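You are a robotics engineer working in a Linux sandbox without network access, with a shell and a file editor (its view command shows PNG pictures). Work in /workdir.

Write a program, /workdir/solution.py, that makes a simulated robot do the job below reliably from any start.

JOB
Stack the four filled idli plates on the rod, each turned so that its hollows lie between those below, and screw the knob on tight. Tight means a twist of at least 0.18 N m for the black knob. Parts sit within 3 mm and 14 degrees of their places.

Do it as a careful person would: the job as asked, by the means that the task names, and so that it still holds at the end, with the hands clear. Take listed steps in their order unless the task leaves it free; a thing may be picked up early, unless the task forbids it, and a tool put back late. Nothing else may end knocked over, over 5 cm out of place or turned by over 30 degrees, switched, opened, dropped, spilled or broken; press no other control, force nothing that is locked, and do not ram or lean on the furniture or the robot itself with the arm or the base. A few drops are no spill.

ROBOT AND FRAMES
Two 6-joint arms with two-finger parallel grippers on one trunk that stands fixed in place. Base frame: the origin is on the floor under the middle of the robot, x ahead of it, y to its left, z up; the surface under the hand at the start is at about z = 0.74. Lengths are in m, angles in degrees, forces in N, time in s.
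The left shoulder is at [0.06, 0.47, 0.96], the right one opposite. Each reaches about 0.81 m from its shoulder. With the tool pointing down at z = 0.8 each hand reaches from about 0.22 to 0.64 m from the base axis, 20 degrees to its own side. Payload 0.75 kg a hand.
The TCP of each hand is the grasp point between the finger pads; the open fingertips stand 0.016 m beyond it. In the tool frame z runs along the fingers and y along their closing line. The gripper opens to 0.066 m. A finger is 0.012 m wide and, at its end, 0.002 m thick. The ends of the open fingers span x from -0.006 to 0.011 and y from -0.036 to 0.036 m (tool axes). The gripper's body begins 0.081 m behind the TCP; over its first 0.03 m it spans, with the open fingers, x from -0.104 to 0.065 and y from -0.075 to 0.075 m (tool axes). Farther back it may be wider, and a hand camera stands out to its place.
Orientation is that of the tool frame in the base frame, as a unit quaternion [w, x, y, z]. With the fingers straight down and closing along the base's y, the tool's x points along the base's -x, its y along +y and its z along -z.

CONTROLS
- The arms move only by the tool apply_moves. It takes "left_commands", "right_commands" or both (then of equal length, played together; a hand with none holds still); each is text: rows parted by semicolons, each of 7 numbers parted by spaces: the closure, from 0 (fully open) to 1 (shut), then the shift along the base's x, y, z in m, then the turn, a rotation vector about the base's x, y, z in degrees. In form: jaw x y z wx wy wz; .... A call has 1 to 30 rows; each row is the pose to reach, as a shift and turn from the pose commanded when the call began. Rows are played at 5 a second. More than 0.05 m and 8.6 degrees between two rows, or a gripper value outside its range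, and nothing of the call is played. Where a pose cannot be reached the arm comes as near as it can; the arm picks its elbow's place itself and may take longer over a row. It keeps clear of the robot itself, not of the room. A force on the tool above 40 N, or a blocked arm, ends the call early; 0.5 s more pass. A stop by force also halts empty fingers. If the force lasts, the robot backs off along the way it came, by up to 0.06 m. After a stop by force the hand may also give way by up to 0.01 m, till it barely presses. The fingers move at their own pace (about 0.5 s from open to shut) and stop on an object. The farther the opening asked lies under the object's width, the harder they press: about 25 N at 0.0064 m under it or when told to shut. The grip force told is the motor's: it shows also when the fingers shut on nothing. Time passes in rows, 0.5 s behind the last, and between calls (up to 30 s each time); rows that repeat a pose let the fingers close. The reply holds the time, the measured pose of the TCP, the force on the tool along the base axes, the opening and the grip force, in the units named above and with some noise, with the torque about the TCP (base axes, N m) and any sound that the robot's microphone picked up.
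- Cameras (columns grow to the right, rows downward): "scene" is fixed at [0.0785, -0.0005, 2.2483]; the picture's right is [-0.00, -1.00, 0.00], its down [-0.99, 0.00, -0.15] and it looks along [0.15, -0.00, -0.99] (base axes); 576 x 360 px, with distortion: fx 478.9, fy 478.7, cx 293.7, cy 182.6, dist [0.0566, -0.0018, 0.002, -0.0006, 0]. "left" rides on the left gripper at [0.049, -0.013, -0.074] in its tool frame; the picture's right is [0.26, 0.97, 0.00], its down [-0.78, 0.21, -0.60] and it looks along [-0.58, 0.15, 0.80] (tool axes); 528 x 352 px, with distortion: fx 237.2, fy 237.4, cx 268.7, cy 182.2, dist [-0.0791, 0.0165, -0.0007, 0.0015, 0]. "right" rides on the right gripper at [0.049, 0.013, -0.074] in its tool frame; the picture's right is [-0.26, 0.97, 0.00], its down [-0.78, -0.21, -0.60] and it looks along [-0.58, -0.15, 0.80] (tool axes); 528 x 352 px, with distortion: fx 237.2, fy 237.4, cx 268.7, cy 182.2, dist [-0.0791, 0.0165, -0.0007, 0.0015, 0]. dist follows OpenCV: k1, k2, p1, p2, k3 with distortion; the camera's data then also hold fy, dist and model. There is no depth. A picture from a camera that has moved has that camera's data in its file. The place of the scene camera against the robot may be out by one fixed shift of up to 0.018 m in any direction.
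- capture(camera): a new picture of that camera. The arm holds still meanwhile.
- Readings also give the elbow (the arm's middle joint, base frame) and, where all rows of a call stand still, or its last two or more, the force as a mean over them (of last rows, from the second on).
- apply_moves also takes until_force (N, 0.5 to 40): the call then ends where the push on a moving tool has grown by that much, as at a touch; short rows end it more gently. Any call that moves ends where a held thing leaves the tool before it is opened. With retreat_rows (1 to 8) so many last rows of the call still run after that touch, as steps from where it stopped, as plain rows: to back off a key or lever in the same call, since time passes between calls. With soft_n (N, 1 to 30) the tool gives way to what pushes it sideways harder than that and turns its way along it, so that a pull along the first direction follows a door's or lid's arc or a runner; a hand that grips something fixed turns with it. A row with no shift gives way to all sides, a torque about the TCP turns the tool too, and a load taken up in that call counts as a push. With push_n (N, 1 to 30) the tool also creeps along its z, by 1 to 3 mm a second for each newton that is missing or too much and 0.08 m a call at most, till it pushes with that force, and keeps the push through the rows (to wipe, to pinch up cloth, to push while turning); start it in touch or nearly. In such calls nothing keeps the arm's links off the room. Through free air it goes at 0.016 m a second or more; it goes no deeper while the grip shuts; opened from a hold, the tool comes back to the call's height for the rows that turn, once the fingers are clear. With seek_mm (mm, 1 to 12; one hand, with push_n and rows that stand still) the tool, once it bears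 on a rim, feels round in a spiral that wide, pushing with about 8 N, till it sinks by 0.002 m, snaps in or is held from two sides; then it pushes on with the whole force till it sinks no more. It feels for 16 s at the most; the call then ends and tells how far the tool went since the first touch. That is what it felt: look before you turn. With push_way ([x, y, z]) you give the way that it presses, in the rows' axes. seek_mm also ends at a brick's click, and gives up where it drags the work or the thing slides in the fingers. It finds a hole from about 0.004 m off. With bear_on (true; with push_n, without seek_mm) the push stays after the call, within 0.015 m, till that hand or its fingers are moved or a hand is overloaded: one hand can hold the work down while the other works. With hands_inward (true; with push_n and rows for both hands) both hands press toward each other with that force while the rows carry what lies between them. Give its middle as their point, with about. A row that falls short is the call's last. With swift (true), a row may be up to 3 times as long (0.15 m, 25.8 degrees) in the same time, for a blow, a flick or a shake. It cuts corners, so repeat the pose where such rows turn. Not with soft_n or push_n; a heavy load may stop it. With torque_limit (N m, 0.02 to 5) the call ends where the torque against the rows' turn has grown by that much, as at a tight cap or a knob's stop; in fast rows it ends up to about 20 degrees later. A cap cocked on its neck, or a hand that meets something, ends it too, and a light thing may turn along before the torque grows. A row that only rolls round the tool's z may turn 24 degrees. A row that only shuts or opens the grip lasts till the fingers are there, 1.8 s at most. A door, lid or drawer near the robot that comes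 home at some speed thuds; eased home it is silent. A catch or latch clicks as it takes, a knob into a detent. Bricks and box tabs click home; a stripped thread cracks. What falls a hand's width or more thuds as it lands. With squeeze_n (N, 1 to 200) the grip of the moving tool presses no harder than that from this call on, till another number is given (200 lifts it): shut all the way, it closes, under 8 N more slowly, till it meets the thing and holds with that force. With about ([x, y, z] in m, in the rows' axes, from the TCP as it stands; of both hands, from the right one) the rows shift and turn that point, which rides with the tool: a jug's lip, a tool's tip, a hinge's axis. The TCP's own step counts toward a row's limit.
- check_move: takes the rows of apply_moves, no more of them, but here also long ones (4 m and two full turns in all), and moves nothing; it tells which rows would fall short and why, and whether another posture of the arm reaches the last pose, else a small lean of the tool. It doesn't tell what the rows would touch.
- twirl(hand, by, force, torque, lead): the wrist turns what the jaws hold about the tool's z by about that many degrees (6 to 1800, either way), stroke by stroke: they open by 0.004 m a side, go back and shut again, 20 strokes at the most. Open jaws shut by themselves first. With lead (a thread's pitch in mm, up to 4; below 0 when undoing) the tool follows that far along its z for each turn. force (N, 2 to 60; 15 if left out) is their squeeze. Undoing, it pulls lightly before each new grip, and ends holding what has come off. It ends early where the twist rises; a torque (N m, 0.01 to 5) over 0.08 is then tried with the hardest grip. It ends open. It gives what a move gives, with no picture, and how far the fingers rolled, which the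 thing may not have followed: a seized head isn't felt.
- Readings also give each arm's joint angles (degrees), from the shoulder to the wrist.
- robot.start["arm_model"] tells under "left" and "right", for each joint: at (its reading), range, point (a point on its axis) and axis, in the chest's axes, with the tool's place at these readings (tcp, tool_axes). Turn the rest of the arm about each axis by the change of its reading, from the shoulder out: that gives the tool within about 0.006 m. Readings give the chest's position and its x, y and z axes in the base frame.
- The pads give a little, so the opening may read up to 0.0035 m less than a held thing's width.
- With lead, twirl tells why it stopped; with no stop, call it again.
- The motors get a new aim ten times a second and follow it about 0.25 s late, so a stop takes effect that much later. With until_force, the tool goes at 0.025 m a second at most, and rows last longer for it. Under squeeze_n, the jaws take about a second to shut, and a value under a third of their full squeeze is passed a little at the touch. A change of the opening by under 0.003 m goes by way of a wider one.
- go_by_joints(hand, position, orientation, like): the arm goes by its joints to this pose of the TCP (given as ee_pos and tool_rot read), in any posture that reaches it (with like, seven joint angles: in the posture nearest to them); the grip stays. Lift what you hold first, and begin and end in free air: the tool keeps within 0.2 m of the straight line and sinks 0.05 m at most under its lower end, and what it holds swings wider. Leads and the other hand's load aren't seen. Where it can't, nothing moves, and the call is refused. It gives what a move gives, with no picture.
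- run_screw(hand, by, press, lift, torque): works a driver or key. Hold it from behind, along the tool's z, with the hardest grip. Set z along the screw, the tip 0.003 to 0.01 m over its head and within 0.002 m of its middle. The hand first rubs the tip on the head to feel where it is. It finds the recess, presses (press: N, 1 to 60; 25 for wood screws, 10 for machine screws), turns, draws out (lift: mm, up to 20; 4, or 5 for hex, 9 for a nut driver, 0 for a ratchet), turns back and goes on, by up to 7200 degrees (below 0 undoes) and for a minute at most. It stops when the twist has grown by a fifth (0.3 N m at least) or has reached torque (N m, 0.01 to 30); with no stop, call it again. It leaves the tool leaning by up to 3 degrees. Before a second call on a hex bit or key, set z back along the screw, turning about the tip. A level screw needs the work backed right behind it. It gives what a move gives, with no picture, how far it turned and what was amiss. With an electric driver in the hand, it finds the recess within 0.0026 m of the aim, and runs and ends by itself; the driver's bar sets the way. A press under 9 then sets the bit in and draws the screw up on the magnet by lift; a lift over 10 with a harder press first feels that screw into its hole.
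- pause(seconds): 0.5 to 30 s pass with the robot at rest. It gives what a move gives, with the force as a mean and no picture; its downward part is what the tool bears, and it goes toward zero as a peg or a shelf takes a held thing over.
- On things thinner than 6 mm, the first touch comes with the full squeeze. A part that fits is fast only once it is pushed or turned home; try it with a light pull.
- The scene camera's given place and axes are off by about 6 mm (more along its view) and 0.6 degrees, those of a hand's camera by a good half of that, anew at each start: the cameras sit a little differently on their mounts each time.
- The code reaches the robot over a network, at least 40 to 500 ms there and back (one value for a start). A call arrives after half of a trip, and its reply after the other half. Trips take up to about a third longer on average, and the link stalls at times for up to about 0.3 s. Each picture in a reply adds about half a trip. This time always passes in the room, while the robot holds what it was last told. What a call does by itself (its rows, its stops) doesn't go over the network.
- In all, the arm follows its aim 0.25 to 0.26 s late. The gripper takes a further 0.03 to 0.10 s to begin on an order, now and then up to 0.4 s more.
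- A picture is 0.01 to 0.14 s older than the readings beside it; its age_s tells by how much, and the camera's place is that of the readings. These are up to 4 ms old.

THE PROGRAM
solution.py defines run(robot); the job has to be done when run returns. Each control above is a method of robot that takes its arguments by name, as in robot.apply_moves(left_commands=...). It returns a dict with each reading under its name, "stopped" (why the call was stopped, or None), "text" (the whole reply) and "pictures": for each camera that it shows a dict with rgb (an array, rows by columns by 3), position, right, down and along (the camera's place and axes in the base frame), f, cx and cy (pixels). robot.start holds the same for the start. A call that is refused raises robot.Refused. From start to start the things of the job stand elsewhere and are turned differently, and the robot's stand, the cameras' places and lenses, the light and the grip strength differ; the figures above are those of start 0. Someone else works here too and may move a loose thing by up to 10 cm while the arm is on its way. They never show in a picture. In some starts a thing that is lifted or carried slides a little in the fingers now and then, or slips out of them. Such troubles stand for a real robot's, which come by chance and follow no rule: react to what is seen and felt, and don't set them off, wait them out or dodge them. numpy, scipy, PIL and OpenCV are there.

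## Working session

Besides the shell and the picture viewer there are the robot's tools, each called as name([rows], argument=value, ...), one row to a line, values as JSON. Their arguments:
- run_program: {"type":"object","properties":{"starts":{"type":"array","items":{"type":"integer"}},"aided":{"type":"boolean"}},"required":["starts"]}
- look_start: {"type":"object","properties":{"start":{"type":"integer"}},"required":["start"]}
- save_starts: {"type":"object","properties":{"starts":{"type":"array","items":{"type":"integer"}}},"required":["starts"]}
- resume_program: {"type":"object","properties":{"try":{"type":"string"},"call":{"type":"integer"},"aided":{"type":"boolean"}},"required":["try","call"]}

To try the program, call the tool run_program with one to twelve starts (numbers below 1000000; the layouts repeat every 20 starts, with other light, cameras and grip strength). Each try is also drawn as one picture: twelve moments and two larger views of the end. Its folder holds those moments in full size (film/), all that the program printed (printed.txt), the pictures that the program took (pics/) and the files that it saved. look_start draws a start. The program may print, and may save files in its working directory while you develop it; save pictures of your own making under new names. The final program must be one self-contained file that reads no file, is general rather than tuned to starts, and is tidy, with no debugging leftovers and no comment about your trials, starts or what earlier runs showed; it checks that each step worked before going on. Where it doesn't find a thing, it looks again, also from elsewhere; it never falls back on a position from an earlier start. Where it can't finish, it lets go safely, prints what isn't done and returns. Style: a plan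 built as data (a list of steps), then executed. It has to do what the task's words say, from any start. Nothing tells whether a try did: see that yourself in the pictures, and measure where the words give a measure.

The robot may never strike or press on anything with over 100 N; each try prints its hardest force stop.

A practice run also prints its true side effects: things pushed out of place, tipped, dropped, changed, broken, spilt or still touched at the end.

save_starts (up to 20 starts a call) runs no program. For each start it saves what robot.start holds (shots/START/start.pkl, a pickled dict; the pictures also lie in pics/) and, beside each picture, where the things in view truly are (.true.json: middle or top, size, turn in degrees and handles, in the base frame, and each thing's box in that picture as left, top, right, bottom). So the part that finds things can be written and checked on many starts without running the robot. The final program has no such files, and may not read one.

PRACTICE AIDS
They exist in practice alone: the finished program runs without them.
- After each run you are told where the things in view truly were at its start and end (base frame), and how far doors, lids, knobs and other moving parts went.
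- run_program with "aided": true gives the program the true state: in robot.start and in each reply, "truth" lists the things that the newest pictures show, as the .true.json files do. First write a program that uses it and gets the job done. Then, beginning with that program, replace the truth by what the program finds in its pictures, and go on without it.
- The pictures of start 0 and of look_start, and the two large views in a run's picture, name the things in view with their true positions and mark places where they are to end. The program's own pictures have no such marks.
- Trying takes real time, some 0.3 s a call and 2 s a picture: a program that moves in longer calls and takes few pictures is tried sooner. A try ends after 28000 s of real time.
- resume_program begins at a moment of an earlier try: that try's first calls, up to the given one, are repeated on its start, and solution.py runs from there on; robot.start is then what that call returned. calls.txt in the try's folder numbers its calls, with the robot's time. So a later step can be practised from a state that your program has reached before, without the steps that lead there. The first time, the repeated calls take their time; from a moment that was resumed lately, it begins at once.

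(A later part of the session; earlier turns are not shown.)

```bash
cd /workdir; ls; wc -l src/*; cat build.sh; cat dev/ed.py; cat dev/wrap.py; cat dev/sum.sh
```

```text
build.sh
dev
pics
runs
shots
solution.py
src
start0
  132 src/10_geometry.py
  319 src/20_vision.py
  214 src/30_arms.py
  746 src/40_job.py
   38 src/50_plan.py
 1449 total
#!/bin/sh
cd /workdir; cat src/*.py "$@" > solution.py; python3 -c "import ast;ast.parse(open('solution.py').read())"
def sub(f,a,b):
    f={'G':'10_geometry','V':'20_vision','A':'30_arms','J':'40_job','P':'50_plan'}.get(f,f)
    f=f if '/' in f else f'/workdir/src/{f}.py'
    s=open(f).read(); assert s.count(a)==1,(s.count(a),a); open(f,'w').write(s.replace(a,b))

# ---- development wrapper: records every reply for replay, prints the truth
import pickle as _pickle, traceback as _tb, io as _io, base64 as _b64
np.set_printoptions(suppress=True,linewidth=200)
_STATE=None; _FROM=None
class _Rec:
    def __init__(s,robot):
        s._r=robot; s.start=robot.start; s.Refused=robot.Refused; s.log=[]; s.truth=None
        s._keep('start',{},robot.start)
    def _keep(s,name,kw,r):
        r=dict(r)
        if r.get('pictures'):
            r['pictures']={k:{**v,'rgb':cv2.imencode('.png',np.asarray(v['rgb']))[1]} for k,v in r['pictures'].items()}
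        if 'truth' in r: s.truth=r['truth']
        s.log.append((name,kw,r))
    def __getattr__(s,name):
        def f(**kw):
            r=getattr(s._r,name)(**kw); s._keep(name,kw,r)
            if r.get('stopped'): print('  stopped:',r['stopped'])
            return r
        return f
def _flat(o):
    if isinstance(o,Pose): return ('Pose',o.p,o.R)
    if isinstance(o,list): return [_flat(x) for x in o]
    return o
def _unflat(o):
    if isinstance(o,tuple) and len(o)==3 and isinstance(o[0],str) and o[0]=='Pose': return Pose(o[1],o[2])
    if isinstance(o,list): return [_unflat(x) for x in o]
    return o
def _dump(job):
    return dict(job={k:_flat(v) for k,v in vars(job).items() if k not in('rig','arms','load')},
        arms=[{k:_flat(v) for k,v in vars(a).items() if k!='rig'} for a in job.arms],
        readings={k:v for k,v in job.rig.readings.items() if k not in('pictures','arm_model')})
def _restore(job,robot,st):
    rig=Rig.__new__(Rig); rig.robot=robot; rig.readings=st['readings']; rig.arms=[]
    for d in st['arms']:
        a=Arm.__new__(Arm); a.rig=rig; vars(a).update({k:_unflat(v) for k,v in d.items()}); rig.arms.append(a)
    _init=Rig.__init__; Rig.__init__=lambda s,r: vars(s).update(vars(rig))
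    _job_init(job,robot); Rig.__init__=_init
    job.rig=rig
    vars(job).update({k:_unflat(v) for k,v in st['job'].items()})
def _true(name):
    return [(t['centre'],t['yaw'],t['tilt']) for t in (_rec.truth or []) if name in t['name']]
_run=run; _print=print; _rec=None; _job_init=Job.__init__; _states={}; _jobs=[]
_dbg=[]
def print(*a):
    line=' '.join(map(str,('[%d]'%(len(_rec.log)-1),*a))); _dbg.append(line)
    if str(a[0]).startswith(('Could','Done','Not done')): _print(line[:140])
def run(robot):
    global _rec
    _rec=_Rec(robot)
    def init(job,robot):
        _restore(job,robot,_pickle.loads(_b64.b64decode(_STATE))) if _STATE else _job_init(job,robot)
        _jobs.append(job)
    Job.__init__=init
    def hook(name,step):
        def f(job,*a):
            print('==',name,job.rig.readings['t'])
            _states[name+"'"*sum(k.rstrip("'")==name for k in _states)]=(len(_rec.log)-1,_dump(job))
            try: return step(job,*a)
            except Trouble: raise
            except Exception: _print(_tb.format_exc()); raise
        return f
    if _FROM: del PLAN[:[p[0] for p in PLAN].index(_FROM)]
    PLAN[:]=[(n,hook(n,s),*a) for n,s,*a in PLAN]
    try: _run(_rec)
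    except Exception: _print(_tb.format_exc())
    if _jobs: _states['end']=(len(_rec.log)-1,_dump(_jobs[0]))
    open('debug.txt','w').write('\n'.join(_dbg)+'\n')
    _pickle.dump(_rec.log,open('log.pkl','wb')); _pickle.dump(_states,open('states.pkl','wb'))
#!/bin/sh
# short account of a batch
for d in /workdir/runs/$1_start*; do echo "#### $d"; grep "Could\|stopped\|Done\|Not done\|Trace\|Error\|FINAL\|stand \[\|set down\|hold False\|KNOB" $d/debug.txt | grep -v "torque grew" | cut -c1-170;  grep SEAT $d/debug.txt | awk -F']' '{printf "%s", $3}' | sed 's/ \[([^ ]*, [^ ]*, [0-9.]*//g'; echo; done
```

```bash
cd /workdir; cat src/00* src/10*; cat src/20*
```

```text
"""Stack four filled idli plates on their rod, staggered, and screw the knob on tight.

The arms are soft and read their pose some millimetres off, so every fine move is
steered by what the hand cameras see of one thing relative to another.
Lengths are in metres; angles are in degrees, except in twists (shift, rotation vector).
"""
import itertools

import cv2
import numpy as np
from scipy import ndimage
from scipy.spatial.transform import Rotation

UP = np.array([0.0, 0.0, 1.0])
TABLE_Z, TRAY_Z = 0.74, 0.744

# A plate's origin is the middle of its batter's surface.
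PLATE_R, HOLLOW_R, HOLLOW_AT = 0.082, 0.0271, 0.0491
HUB_R, HUB_TOP, HUB_FOOT = 0.0105, 0.022, 0.014
PLATE_PITCH = HUB_TOP + HUB_FOOT
PLATES, STAGGER = 4, 45.0
# The stand's origin and the knob's are the middle of their undersides.
BASE_R, BASE_TOP, COLLAR_TOP, ROD_R, ROD_TOP = 0.0575, 0.003, 0.030, 0.004, 0.19
STACK_TOP = COLLAR_TOP + PLATES * PLATE_PITCH
STEM_R, STEM_TOP, HEAD_R, HEAD_TOP, KNOB_TOP, KNOB_SIDES = 0.011, 0.018, 0.016, 0.030, 0.033, 10


class Trouble(Exception):
    """A step did not come out as it should."""


# ---------------------------------------------------------------- geometry

def unit(vector):
    return np.asarray(vector, float) / max(np.linalg.norm(vector), 1e-12)


def turn(vector):
    return cv2.Rodrigues(np.asarray(vector, float))[0]


def about_y(degrees):
    return turn([0, np.radians(degrees), 0])


def about_z(degrees):
    return turn([0, 0, np.radians(degrees)])


def heading(degrees):
    return about_z(degrees)[:, 0]


def bearing(vector):
    return np.degrees(np.arctan2(vector[1], vector[0]))


def wrap(angle, period=360.0):
    return (angle + period / 2) % period - period / 2


def apart(a, b):
    """The level distance between points."""
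    return np.linalg.norm((np.asarray(a) - b)[..., :2], axis=-1)


def at_height(point, z):
    return np.array([point[0], point[1], z])


def tipping(a, b):
    """The rotation vector that takes direction a to direction b."""
    normal = np.cross(a, b)
    return unit(normal) * np.arctan2(np.linalg.norm(normal), np.dot(a, b))


def leaning(azimuth, tilt):
    """A tool that points down and leans by tilt toward the azimuth, its camera underneath."""
    return about_z(azimuth) @ about_y(180 - tilt)


def circle(radius, count, centre=(0, 0, 0)):
    """Points on a level circle, and its direction there."""
    angles = np.arange(count) * 2 * np.pi / count
    out = np.stack([np.cos(angles), np.sin(angles), 0 * angles], 1)
    return out * radius + centre, np.cross(UP, out)


def grid(centre, half, step):
    xs, ys = (np.arange(-round(h / step), round(h / step) + 1) * step for h in np.broadcast_to(half, 2))
    x, y = np.meshgrid(xs, ys, indexing="ij")
    return np.stack([x, y, 0 * x], -1) + centre


class Pose:
    def __init__(self, p, R=np.eye(3)):
        self.p, self.R = np.array(p, float), np.array(R, float)

    def __matmul__(self, other):
        return Pose(self.at(other.p), self.R @ other.R)

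    def at(self, points):
        return np.asarray(points, float) @ self.R.T + self.p

    def inverse(self):
        return Pose(-self.R.T @ self.p, self.R.T)

    def shifted(self, shift):
        return Pose(self.p + shift, self.R)

    def moved(self, twist):
        return Pose(self.p + twist[:3], turn(twist[3:6]) @ self.R)

    def twist_to(self, other):
        return np.r_[other.p - self.p, Rotation.from_matrix(other.R @ self.R.T).as_rotvec()]

    def unturned(self):
        """The same place and axis, without any turn about the axis."""
        return Pose(self.p, turn(tipping(UP, self.axis)))

    @property
    def axis(self):
        return self.R[:, 2]

    @property
    def yaw(self):
        return bearing((self.unturned().R.T @ self.R)[:, 0])

    @property
    def tilt(self):
        return np.degrees(np.arccos(np.clip(self.axis[2], -1, 1)))


# ---------------------------------------------------------------- cameras

class View:
    """One picture with its camera's lens and pose."""

    def __init__(self, picture):
        self.rgb = np.asarray(picture["rgb"], np.float32)
        self.tone = 100 * np.log(self.rgb + 25)
        u, _, vt = np.linalg.svd(np.array([picture[k] for k in ("right", "down", "along")], float).T)
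        self.pose = Pose(picture["position"], u @ vt)
        self.focal = np.array([picture["f"], picture.get("fy", picture["f"])])
        self.centre = np.array([picture["cx"], picture["cy"]])
        self.dist = np.array(picture.get("dist", np.zeros(5)), float)
        self.hidden = np.zeros(self.rgb.shape[:2], np.float32)

    def project(self, points):
        local = (np.asarray(points, float) - self.pose.p) @ self.pose.R
        x, y = (local[..., i] / np.maximum(local[..., 2], 1e-3) for i in (0, 1))
        k1, k2, p1, p2, k3 = self.dist
        r2 = np.minimum(x * x + y * y, 3.0)
        gain = 1 + r2 * (k1 + r2 * (k2 + r2 * k3))
        bent = [x * gain + 2 * p1 * x * y + p2 * (r2 + 2 * x * x),
                y * gain + p1 * (r2 + 2 * y * y) + 2 * p2 * x * y]
        return np.stack(bent, -1) * self.focal + self.centre

    def shows(self, pixels, margin=2):
        size = np.array(self.hidden.shape[::-1])
        inside = ((pixels >= margin) & (pixels <= size - 1 - margin)).all(-1)
        return inside & (sample(self.hidden, pixels) < 0.5)

    def hide(self, corners):
        """Marks what lies behind a convex body as not seen."""
        hull = cv2.convexHull(np.round(self.project(corners)).astype(np.int32))
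        cv2.fillConvexPoly(self.hidden, hull, 1.0)

    def pixel_size(self, point):
        return np.linalg.norm(point - self.pose.p, axis=-1) / self.focal[0]

    def edge_pixels(self, points, tangents):
        """Where an outline lies in the picture, and its outward normal there."""
        pixels = self.project(points)
        along = self.project(points + 1e-4 * tangents) - pixels
        normals = np.stack([-along[:, 1], along[:, 0]], 1)
        return pixels, normals / (np.linalg.norm(normals, axis=1, keepdims=True) + 1e-12)


def sample(image, pixels):
    table = np.asarray(pixels, np.float32).reshape(-1, pixels.shape[-2], 2)
    values = cv2.remap(image, table, None, cv2.INTER_LINEAR, borderMode=cv2.BORDER_REPLICATE)
    return values.reshape(pixels.shape[:-1] + image.shape[2:])


def correlate(image, kernel):
    return cv2.filter2D(image.astype(np.float32), -1, kernel.astype(np.float32),
                        borderType=cv2.BORDER_REPLICATE)


def peaks(score, spacing, least):
    tops = np.argwhere((score == ndimage.maximum_filter(score, spacing)) & (score > least))
    return sorted(map(tuple, tops), key=lambda top: -score[top])


def find_edges(view, pixels, normals, reach, inside):
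    """The sharpest step along each normal: its offset in pixels and its strength."""
    steps = np.arange(-reach - 1.5, reach + 1.51, 0.5)
    image = view.rgb if inside == "bright" else view.tone
    line = sample(image, pixels[:, None] + steps[:, None] * normals[:, None])
    fall = ndimage.gaussian_filter1d(line[:, :-2] - line[:, 2:], 1.0, axis=1)
    size = np.sqrt((fall ** 2).mean(2))
    fall = {"bright": fall.mean(2), "dark": size * np.sign(-fall[..., 0]), "any": size}[inside]
    top = fall[:, 1:-1].argmax(1) + 1
    a, b, c = (fall[np.arange(len(top)), top + k] for k in (-1, 0, 1))
    offset = steps[1:-1][top] + 0.25 * np.clip((a - c) / np.minimum(a - 2 * b + c, -1e-6), -2, 2)
    return offset, b * (b >= np.maximum(a, c)) * view.shows(pixels)


def fit(views, outline, pose, inside, reaches, freedom):
    """Moves a pose till its outline lies on the edges in the views.

    freedom tells how far each part of the twist may plausibly go and, last, by how many
    pixels glare may swell the outline. Returns the pose and the share of the outline in
    sight that was found.
    """
    guess, swell, stiffness = pose, 0.0, 1 / np.asarray(freedom, float)
    for reach in reaches:
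        marks = []
        for view in views:
            points, tangents = outline(view, pose)
            pixels, normals = view.edge_pixels(pose.at(points), tangents @ pose.R.T)
            offset, strength = find_edges(view, pixels, normals, reach, inside)
            least = max(12.0, 0.4 * np.percentile(strength, 85)) if inside == "bright" else 4.0
            marks.append((view, points, pixels + offset[:, None] * normals, normals,
                          strength > least, view.shows(pixels)))
        found, in_sight = (np.concatenate([mark[k] for mark in marks]) for k in (4, 5))

        def misses(trial):
            return np.concatenate([((view.project(trial.at(points)) - edges) * normals).sum(1)
                                   for view, points, edges, normals, _, _ in marks]) + swell

        for _ in range(4):
            miss = misses(pose)
            slopes = np.stack([(misses(pose.moved(d)) - miss) / 1e-5 for d in np.eye(6) * 1e-5]
                              + [np.ones(len(miss))], 1)
            weight = found / (1 + (miss / max(0.3, reach / 5)) ** 2) / max(1, reach / 2) ** 2
            normal = slopes.T @ (slopes * weight[:, None]) + np.diag(stiffness ** 2)
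            pull = slopes.T @ (weight * miss) + stiffness ** 2 * np.r_[guess.twist_to(pose), swell]
            step = -np.linalg.solve(normal, pull)
            pose, swell = pose.moved(step), swell + step[6]
    near = np.concatenate([np.maximum(0.8, 0.0004 / view.pixel_size(pose.at(points))) for view, points, *_ in marks])
    return pose, (found & (np.abs(miss) < near)).sum() / max(in_sight.sum(), 0.6 * len(miss))


def narrowing(view, pose, slack):
    """Search reaches in pixels that close in on a thing which may be off by slack."""
    widest = np.clip(slack / view.pixel_size(pose.p), 2, 16)
    return np.r_[np.round(np.geomspace(widest, 2, 6)), 2]


def ring_score(view, centre, half, radius, step):
    """For each place on a level patch, how much of a ring about it shows as an edge."""
    ground = grid(centre, np.add(half, radius), step)
    pixels = view.project(ground)
    flat = cv2.GaussianBlur(sample(view.tone, pixels), (0, 0), 1.0)
    dx, dy = np.gradient(flat, axis=(0, 1))
    seen, score, spokes = view.shows(pixels), 0.0, circle(1.0, 36)[0]
    for x, y, _ in spokes:
        across, along = (np.sqrt((d ** 2).mean(2)) for d in (dx * x + dy * y, dy * x - dx * y))
        edge = np.clip((across - 1.5 * along) / 8, 0, 1) * seen
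        score = score + ndimage.shift(edge, -np.array([x, y]) * radius / step, order=1)
    return ground, score / len(spokes)


# ---------------------------------------------------------------- plates

HOLLOWS = circle(HOLLOW_AT, 4)[0]
BATTER_EDGE = [np.vstack(part) for part in zip(*(circle(HOLLOW_R, 48, middle) for middle in HOLLOWS))]
PLATE_HULL = np.vstack([circle(PLATE_R + 0.003, 24)[0], circle(0.07, 24, -0.016 * UP)[0]])


def fit_plate(view, pose, slack=0.008):
    return fit([view], lambda *_: BATTER_EDGE, pose, "bright", narrowing(view, pose, slack),
               [0.03, 0.03, 0.03, 0.15, 0.15, 1.0, 0.5])


def find_plates(view, centre, half, most=3):
    """Plates about a level patch as (pose, support), the best first."""
    step = 0.003
    ground = grid(centre, np.add(half, PLATE_R), step)
    pixels = view.project(ground)
    seen = view.shows(pixels)
    if not seen.any():
        return []
    pale = sample(view.rgb.min(2), pixels)
    pale = np.where(seen, pale, np.percentile(pale[seen], 25))
    patch = grid(np.zeros(3), PLATE_R, step)
    body = (apart(patch, 0) < PLATE_R - 0.002) & (apart(patch, 0) > HUB_R + 0.004)
    mean = body / body.sum()
    spread = np.sqrt(np.maximum(correlate(pale ** 2, mean) - correlate(pale, mean) ** 2, 25.0 ** 2))
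    yaws, scores = np.arange(0, 90, 7.5), []
    for yaw in yaws:
        batter = sum(apart(patch, about_z(yaw) @ middle) < HOLLOW_R for middle in HOLLOWS)
        scores.append(correlate(pale, (batter - batter[body].mean()) / batter[body].std() * mean) / spread)
    which = np.argmax(scores, 0)
    tops = peaks(np.max(scores, 0), 15, 0.3)[:most]
    fits = [fit_plate(view, Pose(ground[top], about_z(yaws[which[top]])), 0.012) for top in tops]
    found = []
    for pose, support in sorted(fits, key=lambda one: -one[1]):
        if all(apart(pose.p, other.p) > PLATE_R or abs(pose.p[2] - other.p[2]) > 0.06 for other, _ in found):
            found.append((pose, support))
    return found


def stagger_error(view, top):
    """By how much a stacked plate is turned past its place, from what shows of the one below."""
    view.hide(top.at(PLATE_HULL))
    errors, scores = np.arange(-45, 45, 1.5), []
    for error in errors:
        below = top @ Pose(-PLATE_PITCH * UP, about_z(-STAGGER - error))
        pixels, normals = view.edge_pixels(below.at(BATTER_EDGE[0]), BATTER_EDGE[1] @ below.R.T)
        fall = (sample(view.tone, pixels - 1.5 * normals) - sample(view.tone, pixels + 1.5 * normals)).mean(1)
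        scores.append(np.clip(fall, -20, 20) @ view.shows(pixels))
    if max(scores) < 100:
        raise Trouble("the plate under the top one does not show")
    return errors[np.argmax(ndimage.gaussian_filter1d(scores, 1.5, mode="wrap"))]


# ---------------------------------------------------------------- the stand

BASE_EDGE = circle(BASE_R, 96, UP * BASE_TOP)


def fit_base(view, pose, slack=0.008):
    return fit([view], lambda *_: BASE_EDGE, pose, "any", narrowing(view, pose, slack),
               [0.03, 0.03, 0.01, 0.02, 0.02, 1e-3, 0.1])


def find_stands(view, centre, half, most=3):
    """Stands about a level patch as (pose, support), the best first."""
    ground, score = ring_score(view, centre, half, BASE_R, 0.003)
    fits = [fit_base(view, Pose(ground[top])) for top in peaks(score, 9, 0.15)[:most]]
    return sorted(fits, key=lambda found: -found[1])


def sight_rod(view, stand, low, high, slack, lean):
    """Finds the rod's two sides between two heights, up to slack and lean off the given pose.

    Returns the direction across the line of sight, the rod's offset along it at both
    heights, and how plainly it shows.
    """
    across = unit(np.cross(stand.axis, stand.p - view.pose.p))
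    pixel = view.pixel_size(stand.at(UP * high))
    step, heights = pixel / 4, np.linspace(low, high, 48)
    leans = np.linspace(-1, 1, 2 * int(np.radians(lean) * (high - low) / step) + 3) * np.radians(lean)
    offsets = np.arange(-slack, slack + step, step)
    wide = slack + 2 * ROD_R + np.radians(lean) * (high - low)
    columns = np.arange(-wide, wide + step, step)
    pixels = view.project(stand.at(heights[:, None] * UP)[:, None] + columns[:, None] * across)
    strip = ndimage.gaussian_filter(sample(view.tone, pixels), (1.0, 2.0, 0))
    edge = np.sqrt((np.gradient(strip, axis=1) ** 2).mean(2)) * view.shows(pixels)
    edge = edge / (edge + 3.0)
    middles = offsets[None, :, None] + leans[:, None, None] * (heights - heights.mean())
    rows = np.broadcast_to(np.arange(len(heights)), middles.shape)
    left, right = (ndimage.map_coordinates(edge, [rows, (middles + side + wide) / step], order=1).mean(2)
                   for side in (-ROD_R, ROD_R))
    score = np.sqrt(left * right)
    best = np.unravel_index(score.argmax(), score.shape)
    return across, middles[best][[0, -1]], score[best]


# ---------------------------------------------------------------- the knob

KNOB_STEM = np.vstack([circle(STEM_R, 24, UP * z)[0] for z in (0, STEM_TOP)])
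KNOB_HEAD = np.vstack([circle(radius, KNOB_SIDES, UP * z)[0] for radius, z in
                       ((HEAD_R, STEM_TOP), (HEAD_R, HEAD_TOP), (0.6 * HEAD_R, 0.032), (0.0, KNOB_TOP))])


def knob_outline(view, pose):
    """The outline of head and stem together as the view sees it, in the knob's frame."""
    solids = (KNOB_STEM, KNOB_HEAD)
    flats = [view.project(pose.at(solid)).astype(np.float32) for solid in solids]
    spacing = 2.0 * view.pixel_size(pose.p)
    points, tangents = [], []
    for solid, flat, other in zip(solids, flats, flats[::-1]):
        corners = solid[cv2.convexHull(flat, clockwise=True, returnPoints=False)[:, 0]]
        cover = cv2.convexHull(other)
        for a, b in zip(corners, np.roll(corners, -1, 0)):
            count = max(1, round(np.linalg.norm(b - a) / spacing))
            along = a + np.outer((np.arange(count) + 0.5) / count, b - a)
            for point, pixel in zip(along, view.project(pose.at(along))):
                if cv2.pointPolygonTest(cover, tuple(map(float, pixel)), True) < -1:
                    points.append(point)
                    tangents.append(unit(b - a))
    return np.reshape(points or [UP], (-1, 3)), np.reshape(tangents or [UP], (-1, 3))


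def fit_knob(views, pose, slack=0.004, sway=0.01, aside=0.01, swell=0.02):
    return fit(views, knob_outline, pose, "dark", narrowing(views[0], pose, slack),
               [aside, aside, 0.01, sway, sway, 0.5, swell])


def dark_spots(view, centre, half):
    """Places on a level patch where a dark round thing of the knob's size stands, best first."""
    step = 0.002
    middle = UP * (STEM_TOP + HEAD_TOP) / 2
    ground, ring = ring_score(view, centre + middle, half, HEAD_R, step)
    pixels = view.project(ground)
    tone = sample(view.tone.max(2), pixels)
    patch = apart(grid(np.zeros(3), 0.026, step), 0)
    disc, round_it = patch < HEAD_R - 0.002, (patch > HEAD_R + 0.005) & (patch < 0.026)
    darker = correlate(tone, round_it / round_it.sum() - disc / disc.sum())
    score = np.sqrt(np.tanh(np.maximum(darker, 0) / 40) * ndimage.gaussian_filter(ring, 1)) * view.shows(pixels)
    return [(Pose(ground[top] - middle), score[top]) for top in peaks(score, 11, 0.25)]


def find_knobs(view, centre, half, most=3):
    """Upright knobs about a level patch as (pose, support), the best first."""
    fits = [fit_knob([view], Pose(spot.p, about_z(yaw)), 0.008)
            for spot, _ in dark_spots(view, centre, half)[:most] for yaw in (0, 12, 24)]
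    return sorted(fits, key=lambda found: -found[1])


# ---------------------------------------------------------------- the fingers

# Corners of a finger's outline in the tool frame, y counted from its inner face.
FINGER_NEAR = np.array([[18.8, 5.5, -15], [9.75, 0, 16.1], [-0.65, 0, 16.15], [-7.25, 0, -15]]) / 1000
FINGER_FAR = np.array([[17.4, 7.5, -15], *FINGER_NEAR[1:] * 1000]) / 1000
FINGER_HULL = np.array([[x, y, z] for xs, ys, z in (((-2, 11), (-1, 3), 17), ((-8, 19), (-1, 9), -15),
                                                    ((-17, 28), (-1, 38), -52))
                        for x in xs for y in ys]) / 1000
PAD_GIVE = 0.0006


def on_finger(points, side, opening):
    return (points + [0, opening / 2 + PAD_GIVE, 0]) * [1, side, 1]


def fit_fingers(views, opening):
    """How far the open fingers show off their place, in views posed in the tool frame."""
    near = np.sign(views[0].pose.p[1])
    points, tangents = [], []
    for corners, side in ((FINGER_NEAR, near), (FINGER_FAR, -near)):
        corners = on_finger(corners, side, opening)
        for a, b, count, end in zip(corners, corners[1:], (14, 8, 14), (0.08, 0.2, 0.08)):
            points += [a + (b - a) * share for share in np.linspace(end, 1 - end, count)]
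            tangents += [unit(b - a) * side] * count
    points, tangents = np.array(points), np.array(tangents)
    shifts = np.array(list(itertools.product(np.arange(-12, 13) / 1000, repeat=3)))
    score = 0.0
    for view in views:
        tone = cv2.GaussianBlur(view.tone.mean(2), (0, 0), 1.2)
        normals = view.edge_pixels(points, tangents)[1]
        pixels = view.project(points + shifts[:, None])
        rise = sample(tone, pixels + 2 * normals) - sample(tone, pixels - 2 * normals)
        score = score + np.clip(rise, -30, 30).mean(1)
    pose, support = fit(views, lambda *_: (points, tangents), Pose(shifts[score.argmax()]), "dark",
                        (4, 3, 3, 2, 2), [0.01] * 3 + [1e-5] * 3 + [0.01])
    return pose.p, support
cat: 'src/00*': No such file or directory
```

```bash
cd /workdir; cat src/30*; cat src/50*
```

```text
# ---------------------------------------------------------------- arms

ROW_TIME, MOST_ROWS, ROW_TURN = 0.2, 28, 5.5
FAST, STEADY, SLOW = 0.16, 0.08, 0.02
OPEN, AJAR, SHUT = 0.0, 0.3, 1.0
# How far each joint surely trails its command before friction lets it follow.
PLAY = np.radians([0.1, 0.95, 0.3, 0.03, 0.08, 0.0])
# The joint angles within which the arm is neither stretched out nor near a stop or a dead point.
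LOWEST = np.radians([-170, -95, 36, -168, 12, -168])
HIGHEST = np.radians([170, 66, 172, 168, 121, 168])
# The hand as balls (x, y, z, radius) in the tool frame.
FINGER_BALLS = np.array([[4, 3, 8, 9], [5, 5, -12, 14], [5, 12, -42, 24]]) / 1000
PALM_BALLS = np.array([[0, -50, -98, 33], [0, 0, -98, 33], [0, 50, -98, 33], [43, -12, -92, 23],
                       [43, 12, -92, 23], [-45, 0, -112, 26], [-84, 0, -120, 33],
                       [0, 0, -148, 40], [0, 0, -200, 45]]) / 1000


class Rig:
    """The robot with its latest readings."""

    def __init__(self, robot):
        self.robot, self.readings = robot, robot.start
        self.arms = [Arm(self, "left"), Arm(self, "right")]

    def other(self, arm):
        return self.arms[arm is self.arms[0]]

    def call(self, control, **arguments):
        try:
            reply = getattr(self.robot, control)(**arguments)
        except self.robot.Refused as refusal:
            raise Trouble(f"{control} was refused: {refusal}")
        if "left_ee_pos" in reply:
            self.readings = reply
        return reply

    def capture(self, camera):
        return View(self.call("capture", camera=camera)["pictures"][camera])


class Arm:
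    """One arm: its kinematics, its camera and its moves."""

    def __init__(self, rig, name):
        self.rig, self.name = rig, name
        start = rig.robot.start
        model = start["arm_model"][name]
        chest = Pose(start["chest position"], np.transpose(start["chest axes"]))
        points = chest.at([model["point"][1], model["point"][3], model["point"][5], model["tcp"]])
        self.shoulder = points[0]
        self.upper, self.fore, self.hand = np.linalg.norm(np.diff(points, axis=0), axis=1)
        upper, level = points[1] - points[0], unit(at_height(points[2] - points[0], 0))
        self.crook = np.arctan2(upper @ level, upper[2]) - np.radians(model["at"][1])
        self.side = np.sign(self.shoulder[1])
        self.mount = self.pose.inverse() @ View(start["pictures"][name]).pose
        self.aim, self.slack, self.closure = self.pose, np.zeros(6), OPEN

    def reading(self, key):
        return self.rig.readings[f"{self.name}_{key}"]

    @property
    def pose(self):
        w, x, y, z = self.reading("tool_rot")
        return Pose(self.reading("ee_pos"), Rotation.from_quat([x, y, z, w]).as_matrix())

    @property
    def joints(self):
        return self.inverse(self.pose)

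    def outward(self, point):
        return bearing(point - self.shoulder)

    def links(self, joints):
        """The elbow, the wrist and the tool's pose."""
        swing, shoulder, elbow, twist, bend, roll = np.degrees(joints)
        fore = about_z(swing) @ about_y(shoulder + elbow)
        tool = fore @ about_z(twist) @ about_y(bend) @ about_z(roll)
        elbow_at = self.shoulder + self.upper * (about_z(swing) @ about_y(shoulder + np.degrees(self.crook)))[:, 2]
        wrist_at = elbow_at + self.fore * fore[:, 2]
        return elbow_at, wrist_at, Pose(wrist_at + self.hand * tool[:, 2], tool)

    def forward(self, joints):
        return self.links(joints)[2]

    def inverse(self, pose):
        """The joint angles for a pose, elbow up; stretched out where it is too far."""
        wrist = pose.p - self.hand * pose.axis - self.shoulder
        span, swing = np.linalg.norm(wrist), np.radians(bearing(wrist))
        slope = np.arccos(wrist[2] / span)
        upper, fore = (slope + sign * np.arccos(np.clip((a * a + span * span - b * b) / (2 * a * span), -1, 1))
                       for sign, a, b in ((-1, self.upper, self.fore), (1, self.fore, self.upper)))
        hand = (turn([0, 0, swing]) @ turn([0, fore, 0])).T @ pose.R
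        return np.array([swing, upper - self.crook, fore - upper + self.crook, np.arctan2(hand[1, 2], hand[0, 2]),
                         np.arccos(np.clip(hand[2, 2], -1, 1)), np.arctan2(hand[2, 1], -hand[2, 0])])

    def room(self, *poses):
        """By how many degrees the joints stay inside their comfortable range at these poses."""
        joints = np.array([self.inverse(pose) for pose in poses])
        return np.degrees(min((joints - LOWEST).min(), (HIGHEST - joints).min()))

    def balls(self, joints):
        """The arm's bulk as rows of x, y, z and radius."""
        elbow, wrist, tool = self.links(joints)
        half = [0, self.reading("opening") / 2, 0, 0]
        hand = np.vstack([FINGER_BALLS + half, (FINGER_BALLS + half) * [1, -1, 1, 1], PALM_BALLS])
        limb = [elbow + (wrist - elbow) * share for share in (0, 0.2, 0.4, 0.6, 0.8)]
        return np.c_[np.vstack([tool.at(hand[:, :3]), limb]), np.r_[hand[:, 3], np.full(len(limb), 0.045)]]

    def aiming(self, eye, azimuth, tilt):
        """The tool pose that puts the camera at eye, facing the azimuth."""
        rotation = leaning(azimuth - bearing(leaning(0, tilt) @ self.mount.axis), tilt)
        return Pose(eye - rotation @ self.mount.p, rotation)

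    def look(self):
        view = self.rig.capture(self.name)
        view.pose = self.pose @ self.mount
        self.hide_fingers(view)
        return view

    def hide_fingers(self, view):
        for side in (-1, 1):
            view.hide(self.pose.at(on_finger(FINGER_HULL, side, self.reading("opening"))))

    def straight(self, start, goal):
        """The joint path that takes the tool along a straight line."""
        twist = start.twist_to(goal)
        count = 2 + int(np.linalg.norm(twist[:3]) / 0.02 + np.degrees(np.linalg.norm(twist[3:])) / 8)
        return np.array([self.inverse(start.moved(twist * share)) for share in np.linspace(0, 1, count)])

    def sweeping(self, a, b):
        """The path between two sets of joint angles on which all joints move evenly."""
        return np.linspace(a, b, 2 + int(np.degrees(np.abs(b - a) * [3, 3, 2, 1, 1, 1]).max() / 6))

    def play(self, twists, **options):
        """Sends rows of twists from the commanded pose; returns the reply."""
        rows = [[self.closure, *twist[:3], *np.degrees(twist[3:])] for twist in twists]
        text = "; ".join(" ".join(f"{number:.5f}" for number in row) for row in rows)
        reply = self.rig.call("apply_moves", **{f"{self.name}_commands": text}, **options)
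        self.aim = self.aim.moved(twists[-1])
        if reply["stopped"]:
            self.aim, self.slack = self.pose, np.zeros(6)
        return reply

    def anchor(self):
        """Makes the commanded pose exactly known, by sending the arm to where it is."""
        self.aim, self.slack = self.pose, np.zeros(6)
        x, y, z, w = Rotation.from_matrix(self.aim.R).as_quat()
        self.rig.call("go_by_joints", hand=self.name, position=self.aim.p.tolist(), orientation=[w, x, y, z],
                      like=self.reading("joint angles"))

    def roll(self, degrees, step, advance=0.0, **options):
        """Turns the tool about its own axis in rows of step degrees; returns why it stopped, or None."""
        count = max(1, int(np.ceil(abs(degrees) / step)))
        twist = np.r_[advance * self.aim.axis, np.radians(degrees) * self.aim.axis]
        return self.play([twist * (row + 1) / count for row in range(count)], **options)["stopped"]

    def follow(self, path, speed):
        """Runs along a joint path, easing in and out and leading each joint by its play."""
        poses = [self.forward(joints) for joints in path]
        steps = np.array([a.twist_to(b) for a, b in zip(poses, poses[1:])])
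        effort = np.r_[0, np.cumsum(np.maximum(np.linalg.norm(steps[:, :3], axis=1) / (speed * ROW_TIME),
                                               np.degrees(np.linalg.norm(steps[:, 3:], axis=1)) / ROW_TURN) + 1e-9)]
        parts = int(np.ceil(1.25 * effort[-1] / MOST_ROWS))
        count = max(2, int(np.ceil(1.25 * effort[-1] / parts)))
        middles = (np.arange(count) + 0.5) / count
        shares = np.cumsum(np.minimum(np.minimum(middles, 1 - middles), 0.2))
        joints, slack = path[0], self.slack
        for part in range(parts):
            origin, twists = self.forward(joints + slack), []
            for share in (part + shares / shares[-1]) / parts:
                ahead = np.array([np.interp(share * effort[-1], effort, column) for column in path.T])
                joints, slack = ahead, np.clip(slack + 4 * (ahead - joints), -PLAY, PLAY)
                twists.append(origin.twist_to(self.forward(joints + slack)))
            stopped = self.play(twists)["stopped"]
            if stopped:
                raise Trouble(f"the {self.name} arm was stopped: {stopped}")
        stuck = np.abs(self.joints - path[0]) < 0.4 * np.abs(path[-1] - path[0]) - np.radians(0.03)
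        self.slack = np.clip(joints + slack - self.joints, -PLAY, PLAY) * np.where(stuck, 0.8, 1.0)

    def move(self, goal, speed=STEADY):
        path = self.straight(self.pose, goal)
        if np.abs(np.diff(path, axis=0)).max() > np.radians(60) or path[-1, 2] < np.radians(15):
            raise Trouble(f"the {self.name} arm cannot get there in a straight line")
        self.follow(path, speed)

    def settle(self, goal, within=0.001, speed=STEADY):
        """Moves to a pose and corrects till the readings agree with it, or something is in the way."""
        distances = [np.inf, np.inf]
        for attempt in range(8):
            error = self.pose.twist_to(goal)
            distance, angle = np.linalg.norm(error[:3]), np.degrees(np.linalg.norm(error[3:]))
            if distance < within and angle < max(0.6, 400 * within):
                break
            if distance > max(0.008, 0.7 * distances[-2]):
                break
            distances.append(distance)
            self.move(goal, SLOW if attempt else speed)

    def set_down(self):
        """Lowers the tool the last bit, till what it holds is borne."""
        self.move(self.pose.shifted(-0.003 * UP), SLOW)
        self.wait(14, push_n=2, push_way=[0, 0, -1])
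        print("  set down", self.pose.p, self.reading("wrist_force"))

    def wait(self, rows, **options):
        self.play([np.zeros(6)] * rows, **options)

    def grip(self, closure):
        """Opens or shuts the fingers; returns their opening."""
        self.closure = closure
        self.wait(4)
        return self.reading("opening")



# ---------------------------------------------------------------- the plan

PLAN = [
    ("check the hand cameras", Job.calibrate, ()),
    ("find the stand and the plates", Job.survey, ()),
    ("find the knob", Job.find_knob, ()),
    ("bring the stand within reach", Job.place_stand, ()),
    *((f"stack plate {place + 1}", Job.stack_plate, (place,)) for place in range(PLATES)),
    ("set the knob on the rod", Job.set_knob, ()),
    ("screw the knob tight", Job.screw_knob, ()),
    ("look the work over", Job.inspect, ()),
]
ATTEMPTS = 8


def attempt(name, step, *arguments):
    """Runs one step; returns whether it worked."""
    try:
        step(*arguments)
    except Exception as trouble:
        print(f"Could not {name}: {trouble}.")
        return False
    return True


def run(robot):
    job = Job(robot)
    for number, (name, step, arguments) in enumerate(PLAN):
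        for repeat in range(ATTEMPTS):
            if (not repeat or attempt("start afresh", job.recover)) and attempt(name, step, job, *arguments):
                break
        else:
            attempt("clear the hands", job.clear_hands)
            print("Not done: " + "; ".join(name for name, _, _ in PLAN[number:]) + ".")
            return
    print("Done: the plates are stacked and the knob is tight.")
```

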